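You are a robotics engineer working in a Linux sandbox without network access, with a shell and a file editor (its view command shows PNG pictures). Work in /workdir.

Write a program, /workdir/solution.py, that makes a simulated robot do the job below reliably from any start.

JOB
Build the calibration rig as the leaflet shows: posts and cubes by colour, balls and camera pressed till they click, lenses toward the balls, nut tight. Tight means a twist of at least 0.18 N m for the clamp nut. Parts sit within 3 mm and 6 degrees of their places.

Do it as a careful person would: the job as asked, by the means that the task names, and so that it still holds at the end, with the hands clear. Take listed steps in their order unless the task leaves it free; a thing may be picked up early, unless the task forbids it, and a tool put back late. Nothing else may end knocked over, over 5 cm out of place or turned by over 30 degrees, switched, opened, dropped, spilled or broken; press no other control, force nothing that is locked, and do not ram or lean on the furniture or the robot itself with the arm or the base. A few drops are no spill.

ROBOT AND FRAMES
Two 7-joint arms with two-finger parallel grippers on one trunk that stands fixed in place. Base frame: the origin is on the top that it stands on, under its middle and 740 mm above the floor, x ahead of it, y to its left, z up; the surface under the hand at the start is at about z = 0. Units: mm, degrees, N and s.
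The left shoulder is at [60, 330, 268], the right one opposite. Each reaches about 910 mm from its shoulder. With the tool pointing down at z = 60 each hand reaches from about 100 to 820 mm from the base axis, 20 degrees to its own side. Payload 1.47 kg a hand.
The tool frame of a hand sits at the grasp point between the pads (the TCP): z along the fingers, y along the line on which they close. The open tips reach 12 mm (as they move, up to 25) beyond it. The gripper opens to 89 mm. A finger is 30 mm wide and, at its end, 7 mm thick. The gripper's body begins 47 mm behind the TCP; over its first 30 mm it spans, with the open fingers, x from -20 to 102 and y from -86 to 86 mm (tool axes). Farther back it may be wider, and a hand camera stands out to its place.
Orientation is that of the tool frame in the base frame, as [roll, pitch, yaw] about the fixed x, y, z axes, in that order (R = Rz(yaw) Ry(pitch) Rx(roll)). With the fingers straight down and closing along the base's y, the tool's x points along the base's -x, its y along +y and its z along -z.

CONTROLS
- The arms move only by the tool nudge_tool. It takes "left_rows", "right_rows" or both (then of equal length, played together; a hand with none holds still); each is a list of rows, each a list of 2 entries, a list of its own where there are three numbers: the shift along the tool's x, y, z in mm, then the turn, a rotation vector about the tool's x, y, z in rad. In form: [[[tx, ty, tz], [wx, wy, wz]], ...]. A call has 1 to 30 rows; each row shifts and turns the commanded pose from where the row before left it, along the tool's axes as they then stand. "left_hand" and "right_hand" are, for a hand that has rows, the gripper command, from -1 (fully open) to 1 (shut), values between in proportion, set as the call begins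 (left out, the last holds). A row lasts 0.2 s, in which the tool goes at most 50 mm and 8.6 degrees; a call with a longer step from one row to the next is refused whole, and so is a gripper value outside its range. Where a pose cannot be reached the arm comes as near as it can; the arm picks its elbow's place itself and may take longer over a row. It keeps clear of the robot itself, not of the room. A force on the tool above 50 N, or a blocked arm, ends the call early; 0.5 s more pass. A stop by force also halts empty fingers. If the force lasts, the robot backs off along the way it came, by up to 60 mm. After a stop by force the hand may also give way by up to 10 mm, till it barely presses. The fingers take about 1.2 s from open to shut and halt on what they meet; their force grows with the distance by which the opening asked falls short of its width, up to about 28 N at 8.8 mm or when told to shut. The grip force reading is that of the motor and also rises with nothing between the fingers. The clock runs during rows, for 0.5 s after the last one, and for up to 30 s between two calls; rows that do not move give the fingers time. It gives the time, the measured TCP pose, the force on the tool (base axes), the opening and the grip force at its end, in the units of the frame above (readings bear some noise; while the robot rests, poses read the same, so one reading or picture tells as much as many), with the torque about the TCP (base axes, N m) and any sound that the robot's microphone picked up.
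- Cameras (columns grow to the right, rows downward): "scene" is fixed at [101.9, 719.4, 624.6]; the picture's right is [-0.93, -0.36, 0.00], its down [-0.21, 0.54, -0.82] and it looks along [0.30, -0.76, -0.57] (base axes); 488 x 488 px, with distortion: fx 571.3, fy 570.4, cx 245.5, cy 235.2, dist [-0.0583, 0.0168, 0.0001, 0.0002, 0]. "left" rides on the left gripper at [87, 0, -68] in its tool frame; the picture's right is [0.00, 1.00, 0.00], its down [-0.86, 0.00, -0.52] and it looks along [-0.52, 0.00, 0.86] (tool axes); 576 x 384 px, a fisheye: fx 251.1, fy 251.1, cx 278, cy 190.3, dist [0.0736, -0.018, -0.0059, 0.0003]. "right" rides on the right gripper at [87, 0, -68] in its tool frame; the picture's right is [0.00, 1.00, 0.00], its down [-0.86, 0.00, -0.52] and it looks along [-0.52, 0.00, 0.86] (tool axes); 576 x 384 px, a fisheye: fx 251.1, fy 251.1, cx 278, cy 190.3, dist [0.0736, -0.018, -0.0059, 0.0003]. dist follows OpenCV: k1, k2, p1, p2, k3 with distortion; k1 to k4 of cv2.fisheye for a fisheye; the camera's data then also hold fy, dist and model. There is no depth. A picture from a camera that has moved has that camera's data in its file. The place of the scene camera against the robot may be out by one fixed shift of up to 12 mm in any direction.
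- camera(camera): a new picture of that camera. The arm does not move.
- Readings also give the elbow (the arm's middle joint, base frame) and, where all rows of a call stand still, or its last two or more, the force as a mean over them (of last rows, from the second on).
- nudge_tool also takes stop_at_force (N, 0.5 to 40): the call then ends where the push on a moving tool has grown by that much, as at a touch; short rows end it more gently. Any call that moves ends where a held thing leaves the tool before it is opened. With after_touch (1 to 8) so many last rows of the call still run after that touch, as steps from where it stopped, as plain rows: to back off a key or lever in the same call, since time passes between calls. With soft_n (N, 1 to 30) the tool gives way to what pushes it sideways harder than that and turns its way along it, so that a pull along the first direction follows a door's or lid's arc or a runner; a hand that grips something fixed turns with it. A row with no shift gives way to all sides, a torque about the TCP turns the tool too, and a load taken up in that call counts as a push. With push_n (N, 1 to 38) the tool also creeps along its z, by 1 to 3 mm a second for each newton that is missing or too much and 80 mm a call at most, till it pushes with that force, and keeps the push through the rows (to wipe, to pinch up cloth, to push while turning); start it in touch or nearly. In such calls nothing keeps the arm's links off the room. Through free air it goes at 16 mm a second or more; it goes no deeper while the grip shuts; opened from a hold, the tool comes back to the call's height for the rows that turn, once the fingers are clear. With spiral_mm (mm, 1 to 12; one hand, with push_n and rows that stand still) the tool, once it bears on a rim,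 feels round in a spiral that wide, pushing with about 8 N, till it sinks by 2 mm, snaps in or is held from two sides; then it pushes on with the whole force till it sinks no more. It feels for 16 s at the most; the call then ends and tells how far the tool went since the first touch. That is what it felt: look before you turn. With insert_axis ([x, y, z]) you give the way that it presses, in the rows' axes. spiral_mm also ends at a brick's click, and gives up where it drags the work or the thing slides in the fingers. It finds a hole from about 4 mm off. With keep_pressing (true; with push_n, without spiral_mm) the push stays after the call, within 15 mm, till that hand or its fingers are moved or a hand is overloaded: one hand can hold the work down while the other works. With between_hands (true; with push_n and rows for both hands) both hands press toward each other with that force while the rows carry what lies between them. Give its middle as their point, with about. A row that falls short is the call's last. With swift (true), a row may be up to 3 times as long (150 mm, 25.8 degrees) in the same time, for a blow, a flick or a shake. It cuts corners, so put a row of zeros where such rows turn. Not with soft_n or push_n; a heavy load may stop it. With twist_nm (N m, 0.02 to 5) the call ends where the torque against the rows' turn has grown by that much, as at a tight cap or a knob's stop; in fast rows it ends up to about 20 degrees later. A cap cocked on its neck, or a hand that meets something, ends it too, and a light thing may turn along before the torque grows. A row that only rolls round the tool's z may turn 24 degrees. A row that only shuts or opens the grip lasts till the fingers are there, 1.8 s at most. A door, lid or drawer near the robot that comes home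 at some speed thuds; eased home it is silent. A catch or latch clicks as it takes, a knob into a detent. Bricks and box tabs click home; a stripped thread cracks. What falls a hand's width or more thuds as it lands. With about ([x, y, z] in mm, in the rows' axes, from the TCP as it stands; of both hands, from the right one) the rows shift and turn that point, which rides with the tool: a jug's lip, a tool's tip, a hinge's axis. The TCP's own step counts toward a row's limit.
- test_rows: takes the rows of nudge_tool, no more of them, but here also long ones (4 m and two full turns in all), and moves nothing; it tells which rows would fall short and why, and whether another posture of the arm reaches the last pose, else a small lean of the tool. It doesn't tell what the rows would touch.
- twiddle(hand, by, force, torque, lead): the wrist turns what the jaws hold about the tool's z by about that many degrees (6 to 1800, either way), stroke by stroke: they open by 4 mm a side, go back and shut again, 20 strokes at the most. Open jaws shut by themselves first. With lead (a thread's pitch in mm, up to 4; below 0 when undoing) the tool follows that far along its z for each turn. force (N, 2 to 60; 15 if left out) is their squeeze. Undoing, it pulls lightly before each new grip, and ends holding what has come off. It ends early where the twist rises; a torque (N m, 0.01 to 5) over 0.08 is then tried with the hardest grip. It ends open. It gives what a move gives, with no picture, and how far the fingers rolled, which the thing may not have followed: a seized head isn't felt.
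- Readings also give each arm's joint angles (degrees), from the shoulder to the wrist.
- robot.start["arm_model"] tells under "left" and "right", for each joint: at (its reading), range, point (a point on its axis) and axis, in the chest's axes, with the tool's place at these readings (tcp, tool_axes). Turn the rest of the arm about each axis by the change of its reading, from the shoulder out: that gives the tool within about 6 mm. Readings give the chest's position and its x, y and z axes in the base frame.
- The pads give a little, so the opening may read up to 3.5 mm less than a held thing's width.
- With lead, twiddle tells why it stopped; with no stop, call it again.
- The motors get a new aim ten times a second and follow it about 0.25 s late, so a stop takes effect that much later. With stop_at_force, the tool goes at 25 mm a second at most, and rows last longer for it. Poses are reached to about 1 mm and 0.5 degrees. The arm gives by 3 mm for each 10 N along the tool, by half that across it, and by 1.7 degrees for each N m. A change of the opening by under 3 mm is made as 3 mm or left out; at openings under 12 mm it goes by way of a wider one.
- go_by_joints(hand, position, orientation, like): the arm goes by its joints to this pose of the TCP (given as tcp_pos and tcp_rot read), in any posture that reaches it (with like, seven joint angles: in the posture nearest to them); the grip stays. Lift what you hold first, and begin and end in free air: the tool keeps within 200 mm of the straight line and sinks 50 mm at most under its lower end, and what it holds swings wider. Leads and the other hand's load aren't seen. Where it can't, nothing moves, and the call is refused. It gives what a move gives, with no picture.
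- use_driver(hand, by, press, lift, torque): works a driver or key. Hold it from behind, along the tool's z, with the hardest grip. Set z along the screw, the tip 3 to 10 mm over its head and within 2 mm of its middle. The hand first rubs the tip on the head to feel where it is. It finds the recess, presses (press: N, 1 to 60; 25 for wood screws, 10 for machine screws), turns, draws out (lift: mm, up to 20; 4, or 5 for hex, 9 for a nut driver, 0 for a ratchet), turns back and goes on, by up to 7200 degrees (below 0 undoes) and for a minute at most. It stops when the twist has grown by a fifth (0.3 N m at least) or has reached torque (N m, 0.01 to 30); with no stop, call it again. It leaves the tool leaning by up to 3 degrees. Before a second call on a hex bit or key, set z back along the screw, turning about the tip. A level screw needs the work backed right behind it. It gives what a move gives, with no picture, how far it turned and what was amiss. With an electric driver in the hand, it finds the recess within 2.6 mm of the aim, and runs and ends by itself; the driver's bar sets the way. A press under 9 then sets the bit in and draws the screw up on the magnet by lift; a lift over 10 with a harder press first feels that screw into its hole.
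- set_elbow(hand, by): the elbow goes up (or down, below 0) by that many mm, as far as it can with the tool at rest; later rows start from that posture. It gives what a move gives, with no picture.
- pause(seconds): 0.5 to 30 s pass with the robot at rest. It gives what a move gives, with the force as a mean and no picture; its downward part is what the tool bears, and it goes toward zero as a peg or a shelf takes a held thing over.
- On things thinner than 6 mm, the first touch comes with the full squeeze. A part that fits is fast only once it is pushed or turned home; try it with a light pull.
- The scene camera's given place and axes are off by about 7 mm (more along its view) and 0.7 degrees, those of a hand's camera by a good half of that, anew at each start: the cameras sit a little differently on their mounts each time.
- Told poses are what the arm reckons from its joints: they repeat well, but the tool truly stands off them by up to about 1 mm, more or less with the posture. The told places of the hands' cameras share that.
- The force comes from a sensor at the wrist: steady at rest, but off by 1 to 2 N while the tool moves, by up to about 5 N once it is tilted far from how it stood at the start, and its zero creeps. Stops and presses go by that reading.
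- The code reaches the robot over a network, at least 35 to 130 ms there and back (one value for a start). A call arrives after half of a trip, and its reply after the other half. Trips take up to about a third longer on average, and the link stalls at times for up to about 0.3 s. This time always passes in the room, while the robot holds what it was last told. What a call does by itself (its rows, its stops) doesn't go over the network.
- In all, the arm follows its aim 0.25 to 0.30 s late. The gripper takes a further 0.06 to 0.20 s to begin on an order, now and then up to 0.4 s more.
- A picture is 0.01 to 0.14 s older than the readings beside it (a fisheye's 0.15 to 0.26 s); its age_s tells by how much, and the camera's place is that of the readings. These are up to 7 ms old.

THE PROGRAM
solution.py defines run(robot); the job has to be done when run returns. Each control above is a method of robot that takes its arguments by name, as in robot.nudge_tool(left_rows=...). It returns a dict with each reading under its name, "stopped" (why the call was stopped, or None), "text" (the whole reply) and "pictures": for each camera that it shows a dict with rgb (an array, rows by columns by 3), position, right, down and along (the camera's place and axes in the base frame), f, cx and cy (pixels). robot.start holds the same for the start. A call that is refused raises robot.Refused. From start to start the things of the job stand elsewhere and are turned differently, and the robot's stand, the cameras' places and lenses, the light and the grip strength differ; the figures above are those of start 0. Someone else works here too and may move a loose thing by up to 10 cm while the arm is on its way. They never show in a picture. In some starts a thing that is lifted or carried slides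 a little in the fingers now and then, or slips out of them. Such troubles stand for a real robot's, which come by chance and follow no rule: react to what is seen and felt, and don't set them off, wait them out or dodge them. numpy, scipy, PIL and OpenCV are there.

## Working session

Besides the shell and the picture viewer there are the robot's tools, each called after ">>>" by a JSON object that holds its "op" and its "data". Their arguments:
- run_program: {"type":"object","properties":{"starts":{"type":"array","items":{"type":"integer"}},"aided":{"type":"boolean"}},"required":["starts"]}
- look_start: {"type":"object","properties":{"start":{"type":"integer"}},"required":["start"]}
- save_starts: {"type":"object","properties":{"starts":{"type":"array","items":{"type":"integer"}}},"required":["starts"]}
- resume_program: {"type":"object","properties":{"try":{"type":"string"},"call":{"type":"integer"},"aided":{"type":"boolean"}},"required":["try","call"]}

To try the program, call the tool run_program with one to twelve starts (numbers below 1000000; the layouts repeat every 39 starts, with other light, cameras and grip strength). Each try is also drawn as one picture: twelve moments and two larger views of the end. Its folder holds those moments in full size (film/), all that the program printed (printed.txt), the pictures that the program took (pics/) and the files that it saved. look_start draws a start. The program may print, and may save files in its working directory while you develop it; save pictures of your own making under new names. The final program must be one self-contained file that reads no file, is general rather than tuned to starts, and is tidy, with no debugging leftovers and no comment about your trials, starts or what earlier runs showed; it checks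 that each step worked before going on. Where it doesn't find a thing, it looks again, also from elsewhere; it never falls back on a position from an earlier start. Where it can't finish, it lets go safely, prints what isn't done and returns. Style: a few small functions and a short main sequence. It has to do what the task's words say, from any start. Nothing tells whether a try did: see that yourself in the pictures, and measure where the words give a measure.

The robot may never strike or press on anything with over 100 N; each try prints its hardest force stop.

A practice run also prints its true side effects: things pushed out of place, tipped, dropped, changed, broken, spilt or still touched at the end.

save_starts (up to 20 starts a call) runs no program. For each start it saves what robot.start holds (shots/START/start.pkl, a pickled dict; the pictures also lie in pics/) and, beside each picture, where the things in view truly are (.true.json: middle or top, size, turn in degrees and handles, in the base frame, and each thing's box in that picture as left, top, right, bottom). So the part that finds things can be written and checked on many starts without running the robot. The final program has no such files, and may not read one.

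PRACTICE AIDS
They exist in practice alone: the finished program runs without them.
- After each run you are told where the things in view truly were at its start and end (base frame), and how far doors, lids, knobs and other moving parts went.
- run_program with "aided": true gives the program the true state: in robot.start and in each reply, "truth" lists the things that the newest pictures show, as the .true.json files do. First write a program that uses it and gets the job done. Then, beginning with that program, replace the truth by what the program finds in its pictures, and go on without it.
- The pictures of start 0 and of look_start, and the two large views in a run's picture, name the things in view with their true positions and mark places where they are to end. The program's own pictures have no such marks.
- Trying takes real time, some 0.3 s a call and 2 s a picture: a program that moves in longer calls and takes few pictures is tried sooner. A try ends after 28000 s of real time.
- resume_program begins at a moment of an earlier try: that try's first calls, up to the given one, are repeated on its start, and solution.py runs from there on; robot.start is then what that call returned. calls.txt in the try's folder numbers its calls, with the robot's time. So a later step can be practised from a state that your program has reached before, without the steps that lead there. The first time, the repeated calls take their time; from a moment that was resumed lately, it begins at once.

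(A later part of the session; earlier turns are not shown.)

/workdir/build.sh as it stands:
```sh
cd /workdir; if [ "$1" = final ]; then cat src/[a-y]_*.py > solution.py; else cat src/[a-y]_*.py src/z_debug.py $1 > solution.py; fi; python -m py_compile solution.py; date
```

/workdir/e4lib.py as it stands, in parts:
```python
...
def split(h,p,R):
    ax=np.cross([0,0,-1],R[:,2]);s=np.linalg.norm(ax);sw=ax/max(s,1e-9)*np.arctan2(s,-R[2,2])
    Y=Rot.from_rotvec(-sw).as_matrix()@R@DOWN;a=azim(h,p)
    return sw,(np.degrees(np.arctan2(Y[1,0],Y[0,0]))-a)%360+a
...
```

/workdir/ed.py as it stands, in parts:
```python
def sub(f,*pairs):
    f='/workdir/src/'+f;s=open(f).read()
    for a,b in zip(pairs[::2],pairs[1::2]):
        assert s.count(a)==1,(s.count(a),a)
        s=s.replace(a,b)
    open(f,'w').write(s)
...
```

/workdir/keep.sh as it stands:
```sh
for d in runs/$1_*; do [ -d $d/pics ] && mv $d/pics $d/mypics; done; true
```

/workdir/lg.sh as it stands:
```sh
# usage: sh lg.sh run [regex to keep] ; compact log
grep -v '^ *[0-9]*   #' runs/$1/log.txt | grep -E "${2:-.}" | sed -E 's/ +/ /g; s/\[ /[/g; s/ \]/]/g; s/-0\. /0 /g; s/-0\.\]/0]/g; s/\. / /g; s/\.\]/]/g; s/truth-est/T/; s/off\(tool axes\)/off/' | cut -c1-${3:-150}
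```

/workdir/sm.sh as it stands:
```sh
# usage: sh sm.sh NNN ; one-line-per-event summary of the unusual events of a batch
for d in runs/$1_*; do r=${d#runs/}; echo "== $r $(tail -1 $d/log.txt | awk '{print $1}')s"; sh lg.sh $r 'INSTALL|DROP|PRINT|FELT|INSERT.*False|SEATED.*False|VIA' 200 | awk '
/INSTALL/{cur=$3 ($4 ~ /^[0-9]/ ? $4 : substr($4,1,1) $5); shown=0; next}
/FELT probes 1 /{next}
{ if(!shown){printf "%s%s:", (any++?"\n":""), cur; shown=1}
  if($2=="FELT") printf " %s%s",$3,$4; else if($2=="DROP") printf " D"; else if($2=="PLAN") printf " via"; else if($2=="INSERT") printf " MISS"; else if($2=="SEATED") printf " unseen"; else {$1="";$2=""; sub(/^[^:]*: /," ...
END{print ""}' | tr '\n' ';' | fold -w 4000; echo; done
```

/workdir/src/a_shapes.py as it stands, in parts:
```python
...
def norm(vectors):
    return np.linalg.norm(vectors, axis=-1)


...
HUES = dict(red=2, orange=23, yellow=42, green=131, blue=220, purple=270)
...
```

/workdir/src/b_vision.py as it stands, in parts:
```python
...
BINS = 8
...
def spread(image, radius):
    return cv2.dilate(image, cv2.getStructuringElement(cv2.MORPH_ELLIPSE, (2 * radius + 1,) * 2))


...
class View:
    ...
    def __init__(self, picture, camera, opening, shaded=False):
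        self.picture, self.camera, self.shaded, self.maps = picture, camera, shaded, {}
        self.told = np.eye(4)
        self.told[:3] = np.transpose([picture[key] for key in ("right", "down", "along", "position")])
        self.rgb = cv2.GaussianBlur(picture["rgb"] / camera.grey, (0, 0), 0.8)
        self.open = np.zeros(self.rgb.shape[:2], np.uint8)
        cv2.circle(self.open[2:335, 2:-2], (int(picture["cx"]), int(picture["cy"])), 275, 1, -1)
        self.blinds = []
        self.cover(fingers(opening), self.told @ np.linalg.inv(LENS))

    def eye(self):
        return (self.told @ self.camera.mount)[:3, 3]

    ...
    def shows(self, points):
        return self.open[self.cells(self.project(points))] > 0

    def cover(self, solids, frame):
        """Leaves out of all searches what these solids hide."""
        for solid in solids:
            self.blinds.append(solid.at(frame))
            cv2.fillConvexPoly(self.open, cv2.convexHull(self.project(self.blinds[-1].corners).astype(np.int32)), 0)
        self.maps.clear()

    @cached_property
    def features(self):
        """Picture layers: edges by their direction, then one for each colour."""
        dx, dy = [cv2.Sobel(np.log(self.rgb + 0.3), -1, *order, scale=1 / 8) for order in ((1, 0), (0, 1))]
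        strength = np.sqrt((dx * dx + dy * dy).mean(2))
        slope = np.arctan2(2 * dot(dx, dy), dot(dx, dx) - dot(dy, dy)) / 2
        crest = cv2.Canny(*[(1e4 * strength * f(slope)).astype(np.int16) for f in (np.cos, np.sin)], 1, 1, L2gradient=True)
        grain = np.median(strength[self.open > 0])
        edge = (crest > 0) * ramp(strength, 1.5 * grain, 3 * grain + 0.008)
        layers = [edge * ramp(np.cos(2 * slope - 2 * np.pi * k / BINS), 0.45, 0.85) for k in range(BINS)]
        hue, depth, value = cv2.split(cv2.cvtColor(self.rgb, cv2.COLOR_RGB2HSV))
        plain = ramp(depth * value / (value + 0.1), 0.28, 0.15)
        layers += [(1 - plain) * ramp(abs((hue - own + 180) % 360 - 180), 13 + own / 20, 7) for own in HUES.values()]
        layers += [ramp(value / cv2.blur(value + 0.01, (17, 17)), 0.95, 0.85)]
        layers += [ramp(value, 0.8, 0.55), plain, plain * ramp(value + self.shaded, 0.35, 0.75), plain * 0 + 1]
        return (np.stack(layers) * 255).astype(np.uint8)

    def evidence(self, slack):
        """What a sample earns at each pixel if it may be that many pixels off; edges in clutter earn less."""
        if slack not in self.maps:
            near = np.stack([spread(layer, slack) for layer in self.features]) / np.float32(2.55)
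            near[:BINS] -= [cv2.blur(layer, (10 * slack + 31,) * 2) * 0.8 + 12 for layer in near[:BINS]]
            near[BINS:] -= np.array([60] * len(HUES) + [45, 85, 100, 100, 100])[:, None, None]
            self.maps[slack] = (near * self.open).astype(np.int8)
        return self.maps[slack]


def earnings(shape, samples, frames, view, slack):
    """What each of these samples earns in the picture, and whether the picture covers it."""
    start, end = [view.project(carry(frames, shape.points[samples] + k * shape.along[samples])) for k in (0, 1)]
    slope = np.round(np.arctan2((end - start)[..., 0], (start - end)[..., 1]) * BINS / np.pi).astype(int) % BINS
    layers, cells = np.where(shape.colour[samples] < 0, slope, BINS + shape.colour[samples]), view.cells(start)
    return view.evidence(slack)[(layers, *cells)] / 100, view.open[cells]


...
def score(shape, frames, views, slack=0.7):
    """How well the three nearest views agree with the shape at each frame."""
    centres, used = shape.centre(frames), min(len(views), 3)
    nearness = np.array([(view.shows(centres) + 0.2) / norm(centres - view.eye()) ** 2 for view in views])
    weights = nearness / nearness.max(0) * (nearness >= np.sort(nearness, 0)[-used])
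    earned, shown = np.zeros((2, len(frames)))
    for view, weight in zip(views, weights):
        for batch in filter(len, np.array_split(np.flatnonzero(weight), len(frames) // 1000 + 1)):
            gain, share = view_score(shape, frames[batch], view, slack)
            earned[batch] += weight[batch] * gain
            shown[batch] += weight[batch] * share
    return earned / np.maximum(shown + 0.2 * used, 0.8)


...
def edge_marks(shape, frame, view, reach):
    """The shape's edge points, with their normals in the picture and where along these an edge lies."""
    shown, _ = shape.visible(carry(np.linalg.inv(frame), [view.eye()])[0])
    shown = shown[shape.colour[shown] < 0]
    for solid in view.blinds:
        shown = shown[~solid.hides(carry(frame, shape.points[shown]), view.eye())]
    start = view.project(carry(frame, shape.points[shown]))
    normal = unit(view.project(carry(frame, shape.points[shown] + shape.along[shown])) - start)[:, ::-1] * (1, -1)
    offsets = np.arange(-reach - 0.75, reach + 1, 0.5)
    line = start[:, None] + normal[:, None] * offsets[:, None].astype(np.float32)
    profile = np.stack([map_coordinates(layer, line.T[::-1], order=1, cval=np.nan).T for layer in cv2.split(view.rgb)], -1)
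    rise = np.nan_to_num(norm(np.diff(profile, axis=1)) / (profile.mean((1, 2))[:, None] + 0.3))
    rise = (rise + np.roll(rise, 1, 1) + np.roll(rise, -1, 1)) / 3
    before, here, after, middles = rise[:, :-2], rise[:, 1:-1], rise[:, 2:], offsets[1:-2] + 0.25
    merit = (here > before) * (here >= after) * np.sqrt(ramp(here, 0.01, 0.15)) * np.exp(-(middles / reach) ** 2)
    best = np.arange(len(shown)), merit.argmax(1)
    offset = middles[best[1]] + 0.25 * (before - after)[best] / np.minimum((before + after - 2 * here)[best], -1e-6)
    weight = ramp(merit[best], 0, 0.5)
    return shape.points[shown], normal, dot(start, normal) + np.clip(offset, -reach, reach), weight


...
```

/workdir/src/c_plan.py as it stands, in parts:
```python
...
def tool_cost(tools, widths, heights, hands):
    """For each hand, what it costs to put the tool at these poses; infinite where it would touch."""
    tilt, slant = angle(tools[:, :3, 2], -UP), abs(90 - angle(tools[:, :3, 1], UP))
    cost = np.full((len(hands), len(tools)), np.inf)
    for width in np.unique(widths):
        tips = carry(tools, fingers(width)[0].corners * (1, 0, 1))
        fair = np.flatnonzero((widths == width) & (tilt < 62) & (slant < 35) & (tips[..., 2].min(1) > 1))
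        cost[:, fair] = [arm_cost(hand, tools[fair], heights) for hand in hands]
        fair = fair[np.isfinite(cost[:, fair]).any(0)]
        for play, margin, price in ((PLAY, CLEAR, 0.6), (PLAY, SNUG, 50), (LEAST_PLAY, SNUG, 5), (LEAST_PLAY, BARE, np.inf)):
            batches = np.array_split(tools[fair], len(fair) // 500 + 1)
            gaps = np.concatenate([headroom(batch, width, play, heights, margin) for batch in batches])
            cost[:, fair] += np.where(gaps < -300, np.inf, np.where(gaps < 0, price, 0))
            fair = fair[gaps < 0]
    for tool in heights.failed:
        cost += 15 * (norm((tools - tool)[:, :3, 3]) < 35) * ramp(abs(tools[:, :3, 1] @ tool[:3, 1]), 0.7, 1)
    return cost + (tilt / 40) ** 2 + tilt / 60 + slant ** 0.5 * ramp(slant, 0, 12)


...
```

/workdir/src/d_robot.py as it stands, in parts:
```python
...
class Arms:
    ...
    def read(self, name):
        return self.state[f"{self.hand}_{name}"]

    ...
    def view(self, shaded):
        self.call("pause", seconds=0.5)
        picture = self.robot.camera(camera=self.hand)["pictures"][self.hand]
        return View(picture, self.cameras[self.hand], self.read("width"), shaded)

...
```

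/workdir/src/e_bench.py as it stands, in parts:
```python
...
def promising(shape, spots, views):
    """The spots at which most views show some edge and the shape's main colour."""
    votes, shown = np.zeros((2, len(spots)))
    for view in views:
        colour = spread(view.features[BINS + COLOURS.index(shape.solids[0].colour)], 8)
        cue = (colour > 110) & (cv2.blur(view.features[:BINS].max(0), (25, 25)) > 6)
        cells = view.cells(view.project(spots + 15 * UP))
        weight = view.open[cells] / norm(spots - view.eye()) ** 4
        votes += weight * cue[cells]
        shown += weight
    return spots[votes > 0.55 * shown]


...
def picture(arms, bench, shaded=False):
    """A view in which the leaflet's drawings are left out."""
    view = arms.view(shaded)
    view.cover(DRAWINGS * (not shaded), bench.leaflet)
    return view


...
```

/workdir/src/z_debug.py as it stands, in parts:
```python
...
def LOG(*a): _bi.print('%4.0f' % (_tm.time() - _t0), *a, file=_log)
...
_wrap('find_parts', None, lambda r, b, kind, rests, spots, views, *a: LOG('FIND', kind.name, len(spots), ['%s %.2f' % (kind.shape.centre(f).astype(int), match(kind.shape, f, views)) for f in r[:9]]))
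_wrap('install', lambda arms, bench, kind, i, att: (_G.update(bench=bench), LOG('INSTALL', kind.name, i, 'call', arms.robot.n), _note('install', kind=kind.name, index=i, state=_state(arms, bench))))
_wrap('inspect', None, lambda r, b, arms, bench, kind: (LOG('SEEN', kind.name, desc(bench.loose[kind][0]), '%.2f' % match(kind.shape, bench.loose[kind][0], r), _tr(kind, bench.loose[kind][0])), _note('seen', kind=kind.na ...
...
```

```bash
cd /workdir && cat ed.py && python - <<'E'
from ed import *
import re
p='src/b_vision.py';s=open(p).read()
def rep(a,b):
    global s
    assert s.count(a)==1,(s.count(a),a);s=s.replace(a,b)
rep('self.picture, self.camera, self.shaded, self.maps = picture, camera, shaded, {}','self.picture, self.camera, self.shaded, self.blinds = picture, camera, shaded, []')
rep('''        self.rgb = cv2.GaussianBlur(picture["rgb"] / camera.grey, (0, 0), 0.8)
        self.open = np.zeros(self.rgb.shape[:2], np.uint8)
''','''        self.open = np.zeros(picture["rgb"].shape[:2], np.uint8)
''')
rep('''        self.blinds = []
''','')
rep('''    def eye(self):''','''    def rgb(self):
        return cv2.GaussianBlur(self.picture["rgb"] / self.camera.grey, (0, 0), 0.8)

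    def eye(self):''')
rep('''        self.maps.clear()
''','')
rep('np.log(self.rgb + 0.3)','np.log(self.rgb() + 0.3)')
rep('cv2.cvtColor(self.rgb,','cv2.cvtColor(self.rgb(),')
rep('cv2.split(view.rgb)]','cv2.split(view.rgb())]')
rep('return (np.stack(layers) * 255).astype(np.uint8)','return np.stack([(layer * 100).round().astype(np.uint8) for layer in layers])')
a=s.index('    def evidence(');b=s.index('\n\ndef earnings')
s=s[:a]+'''    @lru_cache(6)
    def evidence(self, slack):
        """What a sample earns at each pixel if it may be that many pixels off; edges in clutter earn less."""
        near = np.stack([spread(layer, slack) for layer in self.features])
        near[:BINS] -= np.stack([cv2.convertScaleAbs(cv2.blur(layer, (10 * slack + 31,) * 2), alpha=0.8) for layer in near[:BINS]])
        return near.view(np.int8) - np.int8([12] * BINS + [60] * len(HUES) + [45, 85, 100, 100, 100])[:, None, None]
'''+s[b:]
rep('return view.evidence(slack)[(layers, *cells)] / 100, view.open[cells]','return view.evidence(slack)[(layers, *cells)] / 100 * view.open[cells], view.open[cells]')
rep('"""Picture layers: edges by their direction, then one for each colour."""','"""Picture layers in per cent: edges by their direction, then one for each colour."""')
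rep('nearness = np.array([(view.shows(centres) + 0.2) / norm(centres - view.eye()) ** 2 for view in views])','nearness = np.array([np.float32((view.shows(centres) + 0.2) / norm(centres - view.eye()) ** 2) for view in views])')
open(p,'w').write(s)
p='src/e_bench.py';s=open(p).read()
rep('(colour > 110) & (cv2.blur(view.features[:BINS].max(0), (25, 25)) > 6)','(colour > 43) & (cv2.blur(view.features[:BINS].max(0), (25, 25)) > 2)')
open(p,'w').write(s)
E
grep -n "features\|\.maps\|\.rgb" src/*.py | cut -c1-120; OMP_NUM_THREADS=1 python mem.py | tr '\n' ';'
```

```text
def sub(f,*pairs):
    f='/workdir/src/'+f;s=open(f).read()
    for a,b in zip(pairs[::2],pairs[1::2]):
        assert s.count(a)==1,(s.count(a),a)
        s=s.replace(a,b)
    open(f,'w').write(s)
def between(f,a,b,new):
    f='/workdir/src/'+f;s=open(f).read();i=s.index(a);j=s.index(b,i+1) if b else len(s)
    open(f,'w').write(s[:i]+new+s[j:])
src/b_vision.py:65:    def features(self):
src/b_vision.py:67:        dx, dy = [cv2.Sobel(np.log(self.rgb() + 0.3), -1, *order, scale=1 / 8) for order in ((1, 0), 
src/b_vision.py:74:        hue, depth, value = cv2.split(cv2.cvtColor(self.rgb(), cv2.COLOR_RGB2HSV))
src/b_vision.py:84:        near = np.stack([spread(layer, slack) for layer in self.features])
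src/b_vision.py:165:    profile = np.stack([map_coordinates(layer, line.T[::-1], order=1, cval=np.nan).T for layer in cv
src/e_bench.py:97:        colour = spread(view.features[BINS + COLOURS.index(shape.solids[0].colour)], 8)
src/e_bench.py:98:        cue = (colour > 43) & (cv2.blur(view.features[:BINS].max(0), (25, 25)) > 2)
import (98, 98);views 16 (115, 115);Traceback (most recent call last):
  File "/workdir/mem.py", line 15, in <module>
    dev.find_parts=spy;dev.take_stock(b,V)
                       ~~~~~~~~~~~~~~^^^^^
  File "/workdir/src/e_bench.py", line 258, in take_stock
    found = find_parts(MAST_IN_STAND if kind is MAST else kind, kind.rests, bench.spots(centre, 750), views,
                       2 * len(kind.seats) + 10, STANDING, centre)
  File "/workdir/mem.py", line 14, in spy
    t=time.time();r=fp(k,*a);print(k.name,rss(),sum(len(v.maps) for v in V),'%.0fs'%(time.time()-t));return r
                                                ~~~^^^^^^^^^^^^^^^^^^^^^^^^
  File "/workdir/mem.py", line 14, in <genexpr>
    t=time.time();r=fp(k,*a);print(k.name,rss(),sum(len(v.maps) for v in V),'%.0fs'%(time.time()-t));return r
                                                        ^^^^^^
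AttributeError: 'View' object has no attribute 'maps'
```

```bash
cd /workdir && python - <<'E'
from ed import *
sub('z_debug.py',"LOG('INSTALL', kind.name, i, 'call', arms.robot.n)","LOG('INSTALL', kind.name, i, 'call', arms.robot.n, 'MB', __import__('resource').getrusage(0).ru_maxrss // 1024, 'cpu %.0f' % _tm.process_time())")
sub('c_plan.py',"len(fair) // 500 + 1","len(fair) // 100 + 1")
E
export OMP_NUM_THREADS=1; time python k9.py '02[12]*'; time EVERY=3 python k3.py measure post,cube,mast,bracket | cut -c1-300; sh sm.sh 022 | grep -A1 start15; sh build.sh
```

```text
021_17 52s MISS ball [[508, -327, 19]] [ball 0.20/0.15]
021_2 55s
021_29 46s MISS ball [[328, -140, 19]] [ball 0.18/0.13]
021_35 49s
021_5 49s
021_6 49s
022_15 52s
post measure 0/23 bad, 3s each; good scores [0.5  0.55 0.6  0.69] 
   
cube measure 0/8 bad, 4s each; good scores [0.55 0.56 0.61 0.71] 
   
mast measure 0/5 bad, 5s each; good scores [0.54 0.58 0.6  0.64] 
   
bracket measure 0/3 bad, 6s each; good scores [0.57 0.61 0.65 0.69] 
   
== 022_start15 2390s
orangec0: spirals1;bluep0: spirals1;yellowp1: spirals2;redp1: spirals1;ball4: via;nut0: spirals1 MISS;camera0: spirals1 [the rig is built.];
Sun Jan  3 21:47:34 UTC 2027
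real	3m20.899s
user	5m49.140s
sys	0m0.897s

real	1m26.958s
user	2m37.123s
sys	0m1.389s
```

>>> {"op": "run_program", "data": {"starts": [7,9,10,11,12,13,14,16], "aided": true}}

```text
start 7: the program ran to its end; ended at 1975 s after 976 calls; force stops 0; side effects: none; picture: runs/023_start7/film.png
truly, at the start (base frame, mm): rig base middle [332.0, -14.0, 17.0], turned 164.0 degrees; red post middle [342.0, -342.0, 29.0], turned -90.0 degrees; yellow post middle [342.0, -238.0, 39.0], turned -90.0 degrees; blue post middle [398.0, -290.0, 49.0], turned -90.0 degrees; red post middle [342.0, -290.0, 29.0], turned -90.0 degrees; blue post middle [398.0, -342.0, 49.0], turned -90.0 degrees; yellow post middle [398.0, -238.0, 39.0], turned -90.0 degrees; green tag cube middle [125.0, 54.0, 17.0], turned 22.0 degrees; orange tag cube middle [109.0, 188.0, 17.0], turned -119.0 degrees; camera mast middle [410.0, 170.0, 66.0], turned -90.0 degrees; camera bracket middle [364.0, 248.0, 9.0], turned 117.0 degrees; marker ball middle [214.0, -177.0, 11.0], turned 23.0 degrees; marker ball middle [222.0, -290.0, 19.0], turned -90.0 degrees; marker ball middle [115.0, -224.0, 11.0], turned 42.0 degrees; marker ball middle [278.0, -238.0, 19.0], turned -90.0 degrees; marker ball middle [278.0, -290.0, 19.0], turned -90.0 degrees
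truly, at the end (base frame, mm): rig base middle [332.0, -14.0, 17.0], turned 164.0 degrees; red post middle [372.0, 35.0, 38.0], turned -56.0 degrees; yellow post middle [341.0, -77.0, 48.0], turned -71.0 degrees; blue post middle [273.0, -58.0, 58.0], turned -11.0 degrees; red post middle [212.0, -23.0, 38.0], turned -5.0 degrees; blue post middle [234.0, 54.0, 58.0], turned -3.0 degrees; yellow post middle [304.0, 53.0, 48.0], turned -126.0 degrees; green tag cube middle [433.0, 15.0, 29.0], turned 74.0 degrees; orange tag cube middle [404.0, -93.0, 29.0], turned 164.0 degrees; camera mast middle [435.0, -42.0, 75.0], turned -106.0 degrees; camera bracket middle [413.0, -35.0, 123.0], turned 164.0 degrees; marker ball middle [372.0, 35.0, 73.0], turned 30.0 degrees; marker ball middle [304.0, 53.0, 93.0], turned 25.0 degrees; marker ball middle [273.0, -58.0, 113.0], turned 89.0 degrees; marker ball middle [212.0, -23.0, 73.0], turned -87.0 degrees; marker ball middle [234.0, 54.0, 113.0], turned 34.0 degrees
Done: the rig is built.

start 9: the program ran to its end; ended at 2263 s after 1168 calls; force stops 0; side effects: none; picture: runs/023_start9/film.png
truly, at the start (base frame, mm): rig base middle [424.0, 27.0, 17.0], turned 4.0 degrees; red post middle [392.0, -292.0, 29.0], turned -90.0 degrees; yellow post middle [392.0, -188.0, 39.0], turned -90.0 degrees; blue post middle [448.0, -240.0, 49.0], turned -90.0 degrees; red post middle [392.0, -240.0, 29.0], turned -90.0 degrees; blue post middle [448.0, -292.0, 49.0], turned -90.0 degrees; yellow post middle [448.0, -188.0, 39.0], turned -90.0 degrees; green tag cube middle [269.0, 230.0, 17.0], turned -80.0 degrees; orange tag cube middle [201.0, 302.0, 17.0], turned -33.0 degrees; camera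 mast middle [460.0, 220.0, 66.0], turned -90.0 degrees; camera bracket middle [184.0, 142.0, 9.0], turned -89.0 degrees; marker ball middle [154.0, -59.0, 11.0], turned -145.0 degrees; marker ball middle [272.0, -240.0, 19.0], turned -90.0 degrees; marker ball middle [158.0, -208.0, 11.0], turned 134.0 degrees; marker ball middle [326.0, -111.0, 11.0], turned -172.0 degrees; marker ball middle [328.0, -240.0, 19.0], turned -90.0 degrees
truly, at the end (base frame, mm): rig base middle [424.0, 27.0, 17.0], turned 4.0 degrees; red post middle [534.0, 75.0, 38.0], turned -139.0 degrees; yellow post middle [395.0, 83.0, 48.0], turned -58.0 degrees; blue post middle [540.0, -4.0, 58.0], turned -54.0 degrees; red post middle [403.0, -33.0, 38.0], turned -91.0 degrees; blue post middle [465.0, 88.0, 58.0], turned -48.0 degrees; yellow post middle [473.0, -28.0, 48.0], turned -98.0 degrees; green tag cube middle [339.0, -35.0, 29.0], turned -176.0 degrees; orange tag cube middle [331.0, 76.0, 29.0], turned 4.0 degrees; camera mast middle [318.0, 20.0, 75.0], turned -176.0 degrees; camera bracket middle [340.0, 21.0, 123.0], turned 4.0 degrees; marker ball middle [403.0, -33.0, 73.0], turned -161.0 degrees; marker ball middle [465.0, 88.0, 113.0], turned 20.0 degrees; marker ball middle [534.0, 75.0, 73.0], turned -175.0 degrees; marker ball middle [540.0, -4.0, 113.0], turned -160.0 degrees; marker ball middle [395.0, 83.0, 93.0], turned -162.0 degrees
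Done: the rig is built.

start 10: the program ran to its end; ended at 5177 s after 2449 calls; force stops 3, the hardest at 75 N; side effects: none; picture: runs/023_start10/film.png
truly, at the start (base frame, mm): rig base middle [387.0, 132.0, 17.0], turned -88.0 degrees; red post middle [392.0, -192.0, 29.0], turned -90.0 degrees; yellow post middle [392.0, -88.0, 39.0], turned -90.0 degrees; blue post middle [448.0, -140.0, 49.0], turned -90.0 degrees; red post middle [392.0, -140.0, 29.0], turned -90.0 degrees; blue post middle [448.0, -192.0, 49.0], turned -90.0 degrees; yellow post middle [448.0, -88.0, 39.0], turned -90.0 degrees; green tag cube middle [240.0, 96.0, 17.0], turned -167.0 degrees; orange tag cube middle [169.0, 244.0, 17.0], turned 119.0 degrees; camera mast middle [460.0, 320.0, 66.0], turned -90.0 degrees; camera bracket middle [383.0, 434.0, 9.0], turned 65.0 degrees; marker ball middle [143.0, -71.0, 11.0], turned -121.0 degrees; marker ball middle [230.0, -53.0, 11.0], turned -69.0 degrees; marker ball middle [162.0, -185.0, 11.0], turned -7.0 degrees; marker ball middle [254.0, -1.0, 11.0], turned -144.0 degrees; marker ball middle [328.0, -140.0, 19.0], turned -90.0 degrees
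truly, at the end (base frame, mm): rig base middle [387.0, 132.0, 17.0], turned -88.0 degrees; red post middle [432.0, 20.0, 38.0], turned -100.0 degrees; yellow post middle [444.0, 159.0, 48.0], turned -77.0 degrees; blue post middle [447.0, 89.0, 58.0], turned 47.0 degrees; red post middle [328.0, 155.0, 38.0], turned -46.0 degrees; blue post middle [351.0, 18.0, 58.0], turned 58.0 degrees; yellow post middle [331.0, 85.0, 48.0], turned 36.0 degrees; green tag cube middle [327.0, 220.0, 29.0], turned 2.0 degrees; orange tag cube middle [439.0, 223.0, 29.0], turned -178.0 degrees; camera mast middle [185.0, -26.0, 34.0], turned -162.0 degrees; camera bracket middle [135.0, -42.0, 34.0], turned -162.0 degrees; marker ball middle [328.0, 155.0, 73.0], turned -147.0 degrees; marker ball middle [444.0, 159.0, 93.0], turned -42.0 degrees; marker ball middle [447.0, 89.0, 113.0], turned -148.0 degrees; marker ball middle [432.0, 20.0, 73.0], turned -147.0 degrees; marker ball middle [331.0, 85.0, 93.0], turned -96.0 degrees
Not done (a part didn't go in): nut, camera

start 11: the program ran to its end; ended at 1575 s after 794 calls; force stops 0; side effects: none; picture: runs/023_start11/film.png
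truly, at the start (base frame, mm): rig base middle [462.0, -91.0, 17.0], turned -93.0 degrees; red post middle [392.0, -392.0, 29.0], turned -90.0 degrees; yellow post middle [392.0, -288.0, 39.0], turned -90.0 degrees; blue post middle [448.0, -340.0, 49.0], turned -90.0 degrees; red post middle [392.0, -340.0, 29.0], turned -90.0 degrees; blue post middle [448.0, -392.0, 49.0], turned -90.0 degrees; yellow post middle [448.0, -288.0, 39.0], turned -90.0 degrees; green tag cube middle [268.0, 77.0, 17.0], turned 0.0 degrees; orange tag cube middle [348.0, 295.0, 17.0], turned 22.0 degrees; camera mast middle [460.0, 120.0, 66.0], turned -90.0 degrees; camera bracket middle [133.0, 7.0, 9.0], turned 39.0 degrees; marker ball middle [246.0, -99.0, 11.0], turned -26.0 degrees; marker ball middle [272.0, -340.0, 19.0], turned -90.0 degrees; marker ball middle [216.0, -441.0, 11.0], turned 101.0 degrees; marker ball middle [323.0, -216.0, 11.0], turned 38.0 degrees; marker ball middle [328.0, -340.0, 19.0], turned -90.0 degrees
truly, at the end (base frame, mm): rig base middle [462.0, -91.0, 17.0], turned -93.0 degrees; red post middle [495.0, -207.0, 38.0], turned -93.0 degrees; yellow post middle [401.0, -133.0, 48.0], turned 4.0 degrees; blue post middle [517.0, -140.0, 58.0], turned -96.0 degrees; red post middle [405.0, -63.0, 38.0], turned -45.0 degrees; blue post middle [415.0, -202.0, 58.0], turned -97.0 degrees; yellow post middle [521.0, -70.0, 48.0], turned -120.0 degrees; green tag cube middle [411.0, 1.0, 29.0], turned -93.0 degrees; orange tag cube middle [523.0, -5.0, 29.0], turned -93.0 degrees; camera mast middle [467.0, 15.0, 75.0], turned 177.0 degrees; camera bracket middle [465.0, -7.0, 123.0], turned -94.0 degrees; marker ball middle [401.0, -133.0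, 93.0], turned 89.0 degrees; marker ball middle [517.0, -140.0, 113.0], turned -68.0 degrees; marker ball middle [521.0, -70.0, 93.0], turned 177.0 degrees; marker ball middle [495.0, -207.0, 73.0], turned 175.0 degrees; marker ball middle [405.0, -63.0, 73.0], turned -121.0 degrees
Done: the rig is built.

start 12: the program ran to its end; ended at 1994 s after 1001 calls; force stops 0; side effects: none; picture: runs/023_start12/film.png
truly, at the start (base frame, mm): rig base middle [325.0, 20.0, 17.0], turned -90.0 degrees; red post middle [342.0, -292.0, 29.0], turned -90.0 degrees; yellow post middle [342.0, -188.0, 39.0], turned -90.0 degrees; blue post middle [398.0, -240.0, 49.0], turned -90.0 degrees; red post middle [342.0, -240.0, 29.0], turned -90.0 degrees; blue post middle [398.0, -292.0, 49.0], turned -90.0 degrees; yellow post middle [398.0, -188.0, 39.0], turned -90.0 degrees; green tag cube middle [163.0, 127.0, 17.0], turned 37.0 degrees; orange tag cube middle [254.0, 259.0, 17.0], turned 1.0 degrees; camera mast middle [410.0, 220.0, 66.0], turned -90.0 degrees; camera bracket middle [353.0, 317.0, 9.0], turned 19.0 degrees; marker ball middle [189.0, -110.0, 11.0], turned -173.0 degrees; marker ball middle [89.0, -101.0, 11.0], turned 39.0 degrees; marker ball middle [107.0, -245.0, 11.0], turned 139.0 degrees; marker ball middle [165.0, -24.0, 11.0], turned -137.0 degrees; marker ball middle [278.0, -240.0, 19.0], turned -90.0 degrees
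truly, at the end (base frame, mm): rig base middle [325.0, 20.0, 17.0], turned -90.0 degrees; red post middle [267.0, 45.0, 38.0], turned 36.0 degrees; yellow post middle [267.0, -25.0, 48.0], turned -126.0 degrees; blue post middle [285.0, -93.0, 58.0], turned -104.0 degrees; red post middle [365.0, -93.0, 38.0], turned -60.0 degrees; blue post middle [383.0, -25.0, 58.0], turned -5.0 degrees; yellow post middle [383.0, 45.0, 48.0], turned -132.0 degrees; green tag cube middle [269.0, 110.0, 29.0], turned 0.0 degrees; orange tag cube middle [381.0, 110.0, 29.0], turned 0.0 degrees; camera mast middle [325.0, 127.0, 75.0], turned -90.0 degrees; camera bracket middle [325.0, 104.0, 123.0], turned -90.0 degrees; marker ball middle [267.0, -25.0, 93.0], turned 89.0 degrees; marker ball middle [383.0, -25.0, 113.0], turned 75.0 degrees; marker ball middle [365.0, -93.0, 73.0], turned -165.0 degrees; marker ball middle [383.0, 45.0, 93.0], turned 52.0 degrees; marker ball middle [267.0, 45.0, 73.0], turned -114.0 degrees
Done: the rig is built.

start 13: the program ran to its end; ended at 1900 s after 951 calls; force stops 0; side effects: none; picture: runs/023_start13/film.png
truly, at the start (base frame, mm): rig base middle [332.0, 50.0, 17.0], turned -154.0 degrees; red post middle [392.0, -242.0, 29.0], turned -90.0 degrees; yellow post middle [392.0, -138.0, 39.0], turned -90.0 degrees; blue post middle [448.0, -190.0, 49.0], turned -90.0 degrees; red post middle [392.0, -190.0, 29.0], turned -90.0 degrees; blue post middle [448.0, -242.0, 49.0], turned -90.0 degrees; yellow post middle [448.0, -138.0, 39.0], turned -90.0 degrees; green tag cube middle [239.0, 273.0, 17.0], turned 179.0 degrees; orange tag cube middle [395.0, 312.0, 17.0], turned -174.0 degrees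; camera mast middle [460.0, 270.0, 66.0], turned -90.0 degrees; camera bracket middle [558.0, 388.0, 9.0], turned -68.0 degrees; marker ball middle [156.0, -203.0, 11.0], turned 78.0 degrees; marker ball middle [136.0, -88.0, 11.0], turned 14.0 degrees; marker ball middle [162.0, -284.0, 11.0], turned 46.0 degrees; marker ball middle [328.0, -138.0, 19.0], turned -90.0 degrees; marker ball middle [328.0, -190.0, 19.0], turned -90.0 degrees
truly, at the end (base frame, mm): rig base middle [332.0, 50.0, 17.0], turned -154.0 degrees; red post middle [329.0, 112.0, 38.0], turned 37.0 degrees; yellow post middle [380.0, 8.0, 48.0], turned -42.0 degrees; blue post middle [317.0, -22.0, 58.0], turned 47.0 degrees; red post middle [248.0, -36.0, 38.0], turned -59.0 degrees; blue post middle [213.0, 37.0, 58.0], turned -35.0 degrees; yellow post middle [266.0, 82.0, 48.0], turned -14.0 degrees; green tag cube middle [389.0, 139.0, 29.0], turned 26.0 degrees; orange tag cube middle [437.0, 38.0, 29.0], turned 116.0 degrees; camera mast middle [428.0, 96.0, 75.0], turned -154.0 degrees; camera bracket middle [407.0, 87.0, 123.0], turned -155.0 degrees; marker ball middle [317.0, -22.0, 113.0], turned -169.0 degrees; marker ball middle [248.0, -36.0, 73.0], turned -153.0 degrees; marker ball middle [380.0, 8.0, 93.0], turned -135.0 degrees; marker ball middle [266.0, 82.0, 93.0], turned -129.0 degrees; marker ball middle [213.0, 37.0, 113.0], turned -138.0 degrees
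Done: the rig is built.

start 14: the program ran to its end; ended at 2430 s after 1233 calls; force stops 0; side effects: none; picture: runs/023_start14/film.png
truly, at the start (base frame, mm): rig base middle [283.0, 115.0, 17.0], turned 5.0 degrees; red post middle [292.0, -242.0, 29.0], turned -90.0 degrees; yellow post middle [292.0, -138.0, 39.0], turned -90.0 degrees; blue post middle [348.0, -190.0, 49.0], turned -90.0 degrees; red post middle [292.0, -190.0, 29.0], turned -90.0 degrees; blue post middle [348.0, -242.0, 49.0], turned -90.0 degrees; yellow post middle [348.0, -138.0, 39.0], turned -90.0 degrees; green tag cube middle [36.0, 152.0, 17.0], turned 54.0 degrees; orange tag cube middle [275.0, 410.0, 17.0], turned -96.0 degrees; camera mast middle [360.0, 270.0, 66.0], turned -90.0 degrees; camera bracket middle [112.0, 447.0, 9.0], turned -71.0 degrees; marker ball middle [105.0, 47.0, 11.0], turned -108.0 degrees; marker ball middle [67.0, -225.0, 11.0], turned -75.0 degrees; marker ball middle [232.0, -312.0, 11.0], turned -17.0 degrees; marker ball middle [228.0, -138.0, 19.0], turned -90.0 degrees; marker ball middle [228.0, -190.0, 19.0], turned -90.0 degrees
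truly, at the end (base frame, mm): rig base middle [283.0, 116.0, 17.0], turned 5.0 degrees; red post middle [392.0, 165.0, 38.0], turned -131.0 degrees; yellow post middle [253.0, 172.0, 48.0], turned 47.0 degrees; blue post middle [398.0, 85.0, 58.0], turned -62.0 degrees; red post middle [263.0, 56.0, 38.0], turned -126.0 degrees; blue post middle [323.0, 177.0, 58.0], turned 53.0 degrees; yellow post middle [332.0, 62.0, 48.0], turned 8.0 degrees; green tag cube middle [198.0, 53.0, 29.0], turned 95.0 degrees; orange tag cube middle [189.0, 165.0, 29.0], turned -85.0 degrees; camera mast middle [176.0, 107.0, 75.0], turned -175.0 degrees; camera bracket middle [199.0, 109.0, 123.0], turned 4.0 degrees; marker ball middle [392.0, 165.0, 73.0], turned 11.0 degrees; marker ball middle [323.0, 177.0, 113.0], turned 125.0 degrees; marker ball middle [398.0, 85.0, 113.0], turned -155.0 degrees; marker ball middle [253.0, 172.0, 93.0], turned -42.0 degrees; marker ball middle [332.0, 62.0, 93.0], turned -37.0 degrees
Done: the rig is built.

start 16: the program ran to its end; ended at 2088 s after 1071 calls; force stops 0; side effects: none; picture: runs/023_start16/film.png
truly, at the start (base frame, mm): rig base middle [396.0, 16.0, 17.0], turned -172.0 degrees; red post middle [392.0, -242.0, 29.0], turned -90.0 degrees; yellow post middle [392.0, -138.0, 39.0], turned -90.0 degrees; blue post middle [448.0, -190.0, 49.0], turned -90.0 degrees; red post middle [392.0, -190.0, 29.0], turned -90.0 degrees; blue post middle [448.0, -242.0, 49.0], turned -90.0 degrees; yellow post middle [448.0, -138.0, 39.0], turned -90.0 degrees; green tag cube middle [268.0, 249.0, 17.0], turned 96.0 degrees; orange tag cube middle [373.0, 342.0, 17.0], turned -41.0 degrees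; camera mast middle [460.0, 270.0, 66.0], turned -90.0 degrees; camera bracket middle [485.0, 372.0, 9.0], turned -159.0 degrees; marker ball middle [181.0, -156.0, 11.0], turned -62.0 degrees; marker ball middle [272.0, -190.0, 19.0], turned -90.0 degrees; marker ball middle [120.0, -191.0, 11.0], turned -91.0 degrees; marker ball middle [328.0, -138.0, 19.0], turned -90.0 degrees; marker ball middle [328.0, -190.0, 19.0], turned -90.0 degrees
truly, at the end (base frame, mm): rig base middle [396.0, 16.0, 17.0], turned -172.0 degrees; red post middle [413.0, 76.0, 38.0], turned -113.0 degrees; yellow post middle [428.0, -39.0, 48.0], turned -61.0 degrees; blue post middle [359.0, -47.0, 58.0], turned -26.0 degrees; red post middle [289.0, -39.0, 38.0], turned -79.0 degrees; blue post middle [278.0, 40.0, 58.0], turned -55.0 degrees; yellow post middle [343.0, 67.0, 48.0], turned -19.0 degrees; green tag cube middle [478.0, 83.0, 29.0], turned -172.0 degrees; orange tag cube middle [492.0, -28.0, 29.0], turned -82.0 degrees; camera mast middle [501.0, 30.0, 75.0], turned -82.0 degrees; camera bracket middle [479.0, 27.0, 123.0], turned -173.0 degrees; marker ball middle [289.0, -39.0, 73.0], turned 48.0 degrees; marker ball middle [343.0, 67.0, 93.0], turned 45.0 degrees; marker ball middle [413.0, 76.0, 73.0], turned 47.0 degrees; marker ball middle [278.0, 40.0, 113.0], turned -91.0 degrees; marker ball middle [428.0, -39.0, 93.0], turned -132.0 degrees
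Done: the rig is built.
```

```bash
cd /workdir && sh keep.sh 023; sh sm.sh 023; for d in runs/023_*; do grep INSTALL $d/log.txt | tail -1; done
```

```text
== 023_start10 5598s
bluep0: spirals1;bluep1: spirals1;yellowp1: spirals1;redp0: spirals1;redp1: spirals1;ball1: via;ball4: via;bracket0: [it has moved] [it isn't where it was seen];nut0: [the nut didn't come tight] [the base is out of sight] [it isn't where it was seen];nut0: [it isn't where it was seen];nut0: [no grip reaches it] [it isn't where it was seen] [it isn't where it was seen] [nut, camera];
== 023_start11 2096s
mast0: spirals1;bluep0: spirals1;bluep1: spirals1;yellowp1: spirals1;redp0: spirals1;ball3: probes5;camera0: spirals1 MISS spirals1 unseen [the rig is built.];
== 023_start12 2577s
mast0: spirals1;bluep0: spirals1;bluep1: spirals1;yellowp0: spirals1;yellowp1: spirals1;redp0: spirals1;redp1: spirals1;ball3: probes2;ball4: via;ball5: [the arm didn't get there: out of reach] via [the arm didn't get there: out of reach] via [the arm didn't get there: out of reach] via [the arm didn't get there: out of reach] probes2;nut0: via;camera0: unseen [the rig is built.];
== 023_start13 2477s
yellowp0: spirals1;yellowp1: spirals1;redp0: spirals1;redp1: spirals1;ball0: via;ball2: [the arm didn't get there: out of reach] via probes5;nut0: spirals1 MISS;camera0: [the rig is built.];
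== 023_start14 2936s
mast0: spirals1;orangec0: spirals1;greenc0: [it has moved] [it isn't where it was seen] [the arm has no free way];bluep1: spirals1;yellowp1: spirals1;ball0: via [it slipped out of the fingers];ball1: via;ball4: via [it slipped out of the fingers];ball5: via probes4;nut0: spirals1 MISS spirals1;camera0: [it slipped out of the fingers] [the rig is built.];
== 023_start16 2594s
bluep0: spirals1;bluep1: [it slipped out of the fingers] spirals1;yellowp0: spirals1;yellowp1: spirals1;redp1: spirals1;ball0: via [it slipped out of the fingers];ball1: via;ball3: probes2;nut0: spirals1 MISS;camera0: spirals1 MISS unseen [the rig is built.];
== 023_start7 2426s
bluep1: spirals1;yellowp0: spirals1;redp0: spirals1;redp1: spirals1;ball2: via;ball4: via;ball5: [it isn't where it was seen];camera0: spirals1 [the rig is built.];
== 023_start9 2725s
mast0: spirals1;bluep1: spirals1;yellowp0: spirals1;yellowp1: spirals1;redp1: spirals1;ball1: probes2;ball5: [it isn't where it was seen];bracket0: spirals1;nut0: spirals1;camera0: [the rig is built.];
4683 INSTALL nut 0 call 1917 MB 327 cpu 472
1781 INSTALL camera 0 call 683 MB 320 cpu 137
2472 INSTALL camera 0 call 945 MB 328 cpu 259
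2385 INSTALL camera 0 call 902 MB 333 cpu 200
2764 INSTALL camera 0 call 1131 MB 331 cpu 329
2351 INSTALL camera 0 call 964 MB 327 cpu 242
2294 INSTALL camera 0 call 925 MB 335 cpu 241
2615 INSTALL camera 0 call 1111 MB 319 cpu 259
```

```bash
cd /workdir && awk '/INSTALL nut/{n++} n==1' runs/023_start10/log.txt | grep -v "PIC\|travel" | sed -E 's/ +/ /g; s/ J \[[^]]*\]//; s/<(put_in|move_part|install|build_step|deliver)//g' | head -52 | cut -c1-330
```

```text
1868 INSTALL nut 0 call 838 MB 327 cpu 213
1882 SEEN nut [517.9 196. 0.1] [ 3.6 -0. 0. ] 0.48 
1882 PLAN nut left seated cost 2.3 w 26.8 tilts 0 0 hold [ 0. 0. 18.8]
1884 #848 set_opening<pick l t1556 [534.8, 132.4, 161.0] [-179.9, 16.0, -74.9] F [0.7, 0.2, -0.1] w 43.2 
1892 #854 move<pick l t1566 [518.0, 196.3, 66.5] [-179.7, -0.4, 71.5] F [0.5, 0.2, 0.2] w 43.2 
1894 #855 move<pick l t1568 [517.7, 196.0, 30.7] [179.8, -0.2, 71.5] F [0.5, 0.4, 0.1] w 43.2 
1895 #856 set_opening<pick l t1570 [517.8, 196.2, 30.6] [180.0, 0.3, 71.5] F [0.4, 0.3, 0.0] w 26.8 
1897 #857 move<pick l t1571 [517.8, 195.5, 56.0] [180.0, 0.3, 71.5] F [0.6, 0.3, -0.3] w 26.8 
1911 GRIP nut foot [-0.1 -0.5 -0.3] rot [ 0.2 -0.4 -0.1] 0.58->0.58 
1918 BASE moved [-0.4 0. ] [386.4 131.1 -0.2] [-87.9 -0. 0. ] 0.19
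1918 AIM [0. 0. 0.] [0. 0. 0.]
1926 GRIP nut foot [0.1 0.2 0.2] rot [-0.3 -0.3 -0.3] 0.56->0.56 
1926 AIM [0. 0. 0.] [-0. 0. 0.]
1927 #869 move<settle<insert l t1592 [381.8, 239.3, 174.3] [-179.9, -1.0, -65.6] F [0.6, 0.4, 0.2] w 26.8 
1928 #870 move<settle<insert l t1592 [381.9, 239.4, 174.5] [-179.9, -1.0, -65.5] F [0.6, 0.4, 0.1] w 26.8 
1931 #871 move<sink_in<insert l t1594 [382.7, 239.7, 164.6] [179.9, -0.6, -66.0] F [0.6, 0.4, 0.9] w 26.8 STOP stopped in row 6 (left hand): the force on the tool changed by as much as was asked; the c 
2044 #872 screw_home<insert l t1660 [381.7, 241.0, 162.4] [180.0, 0.6, 143.4] F [0.7, 0.5, 0.2] w 41.2 fingers rolled: 1050.0 / strokes: 7
2164 #873 screw_home<insert l t1722 [382.2, 239.8, 161.2] [179.8, 0.4, 143.5] F [0.9, 0.5, 0.3] w 41.2 fingers rolled: 900.0 / strokes: 6
2228 #874 screw_home<insert l t1757 [382.8, 240.0, 161.9] [-179.2, -0.8, -87.5] F [0.9, 0.5, 0.4] w 41.2 STOP the twist at the wrist rose to the torque asked for fingers rolled: 205.0 / strokes: 4 / stopped: the twist at the wrist rose to the torque asked for
2285 #875 screw_home<insert l t1782 [382.2, 240.8, 162.5] [179.5, 0.8, 90.7] F [1.0, 0.5, 0.3] w 41.2 fingers rolled: -180.0 / strokes: 4
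2328 #876 screw_home<insert l t1800 [381.1, 241.2, 162.4] [179.6, -1.0, -42.6] F [0.9, 0.6, 0.2] w 41.2 STOP the twist at the wrist rose to the torque asked for fingers rolled: 177.0 / strokes: 3 / stopped: the twist at the wrist rose to the torque asked for
2380 #877 screw_home<insert l t1824 [381.5, 242.1, 162.6] [-179.7, 1.1, 123.0] F [0.8, 0.3, 0.2] w 40.8 fingers rolled: -180.0 / strokes: 4
2411 #878 screw_home<insert l t1841 [381.9, 240.8, 163.2] [179.4, -0.2, -1.1] F [0.9, 0.6, 0.2] w 43.2 STOP the twist at the wrist rose to the torque asked for fingers rolled: 166.0 / strokes: 3 / stopped: the twist at the wrist rose to the torque asked for
2453 #879 screw_home<insert l t1865 [382.6, 240.8, 163.5] [-179.1, 0.3, 163.8] F [0.7, 0.5, 0.3] w 40.8 fingers rolled: -180.0 / strokes: 4
2491 #880 screw_home<insert l t1882 [382.5, 241.2, 163.4] [179.2, 0.2, 43.1] F [0.9, 0.6, 0.4] w 43.2 STOP the twist at the wrist rose to the torque asked for fingers rolled: 166.0 / strokes: 3 / stopped: the twist at the wrist rose to the torque asked for
2556 #881 screw_home<insert l t1916 [382.4, 240.6, 163.7] [179.7, -0.1, 44.5] F [0.6, 0.7, 0.2] w 41.2 fingers rolled: -180.0 / strokes: 5
2593 #882 screw_home<insert l t1934 [382.2, 239.9, 162.9] [-179.6, -0.2, -86.2] F [0.7, 0.7, 0.2] w 41.2 STOP the twist at the wrist rose to the torque asked for fingers rolled: 169.0 / strokes: 3 / stopped: the twist at the wrist rose to the torque asked for
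2642 #883 screw_home<insert l t1958 [381.5, 239.3, 163.1] [179.7, 0.3, 92.7] F [0.8, 0.6, 0.2] w 41.2 fingers rolled: -180.0 / strokes: 4
2682 #884 screw_home<insert l t1976 [382.0, 240.2, 162.4] [179.8, -0.2, -42.2] F [0.7, 0.7, 0.1] w 41.2 STOP the twist at the wrist rose to the torque asked for fingers rolled: 166.0 / strokes: 3 / stopped: the twist at the wrist rose to the torque asked for
2734 #885 screw_home<insert l t2000 [383.0, 239.9, 162.7] [-180.0, 0.0, 122.5] F [0.8, 0.7, 0.0] w 40.8 fingers rolled: -180.0 / strokes: 4
2765 #886 screw_home<insert l t2017 [382.9, 239.3, 162.1] [179.7, 0.0, -1.3] F [0.8, 0.9, 0.3] w 43.2 STOP the twist at the wrist rose to the torque asked for fingers rolled: 166.0 / strokes: 3 / stopped: the twist at the wrist rose to the torque asked for
2814 #887 screw_home<insert l t2042 [382.8, 239.3, 162.3] [-179.7, -0.3, 177.0] F [0.6, 0.9, 0.1] w 41.2 fingers rolled: -180.0 / strokes: 4
2848 #888 screw_home<insert l t2059 [383.3, 239.7, 161.9] [-179.6, 0.3, 48.3] F [0.6, 0.8, 0.0] w 41.2 STOP the twist at the wrist rose to the torque asked for fingers rolled: 166.0 / strokes: 3 / stopped: the twist at the wrist rose to the torque asked for
2908 #889 screw_home<insert l t2093 [384.1, 239.8, 161.8] [-179.4, 0.5, 48.6] F [0.9, 0.9, 0.2] w 41.2 fingers rolled: -180.0 / strokes: 5
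2908 PRINT nut: the nut didn't come tight
2972 FIND nut 43945 ['[382 239 136] 0.48', '[434 169 20] 0.30', '[452 151 17] 0.29', '[316 88 11] 0.27', '[442 137 34] 0.25', '[453 116 17] 0.23', '[458 316 9] 0.21', '[324 7 7] 0.18', '[ 58 0 121] 0.22']
3024 SEEN nut [382.9 239.3 128.1] [26. 0. -0.] 0.64 
3052 SEEN nut [382.9 239.3 128.2] [25.6 -0. 0. ] 0.65 
3052 PLAN nut left seated cost 1.6 w 26.8 tilts 0 0 hold [ 0. 0. 18.8]
3055 #974 set_opening<pick l t2261 [383.2, 237.2, 216.3] [-180.0, 15.9, -75.1] F [0.5, 0.7, -0.1] w 41.2 
3061 #979 move<pick l t2268 [382.9, 239.7, 195.5] [179.9, 0.1, 2.7] F [0.6, 0.7, 0.1] w 41.2 
3063 #980 move<pick l t2271 [382.5, 239.4, 158.4] [179.9, 0.2, 3.2] F [0.5, 0.9, 0.1] w 41.2 
3063 #981 move<settle<pick l t2271 [383.2, 238.4, 158.8] [-179.8, -0.2, 2.7] F [0.7, 0.8, 0.0] w 41.2 
3065 #982 move<settle<pick l t2273 [383.0, 239.3, 158.9] [179.9, 0.1, 3.2] F [0.6, 0.9, 0.1] w 41.2 
3067 #983 set_opening<pick l t2274 [382.9, 239.3, 158.8] [179.9, 0.1, 3.2] F [0.6, 0.8, 0.1] w 26.8 
3071 #984 move<pick l t2276 [382.5, 239.4, 183.2] [179.9, 0.2, 3.2] F [0.5, 0.7, -1.1] w 26.8 
3076 GRIP nut foot [-0.3 -0.1 -0.6] rot [ 0.2 -0.7 0.3] 0.57->0.58 
3145 #1005 move<lay_down l t2314 [234.5, -14.8, 142.3] [-176.6, -2.5, -72.6] F [0.3, 1.9, 4.2] w 26.8 STOP stopped in row 2 (left hand): the force on the tool changed by as much as was asked; the c stops so far: 3, the hardest at 75 N
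3148 #1006 set_opening<let_go<lay_down l t2316 [234.5, -14.8, 142.1] [-176.6, -2.5, -72.6] F [0.6, 0.9, 0.0] w 42.8 stops so far: 3, the hardest at 75 N
3150 #1007 move<let_go<lay_down l t2317 [234.7, -14.6, 187.6] [-176.5, -2.6, -72.6] F [0.6, 0.9, 0.2] w 42.8 stops so far: 3, the hardest at 75 N
3150 PRINT nut: the base is out of sight
3154 #1009 look_at<inspect l t2322 [238.5, -16.2, 200.2] [180.0, 15.9, -15.2] F [0.7, 0.8, -0.2] w 42.8 stops so far: 3, the hardest at 75 N
```

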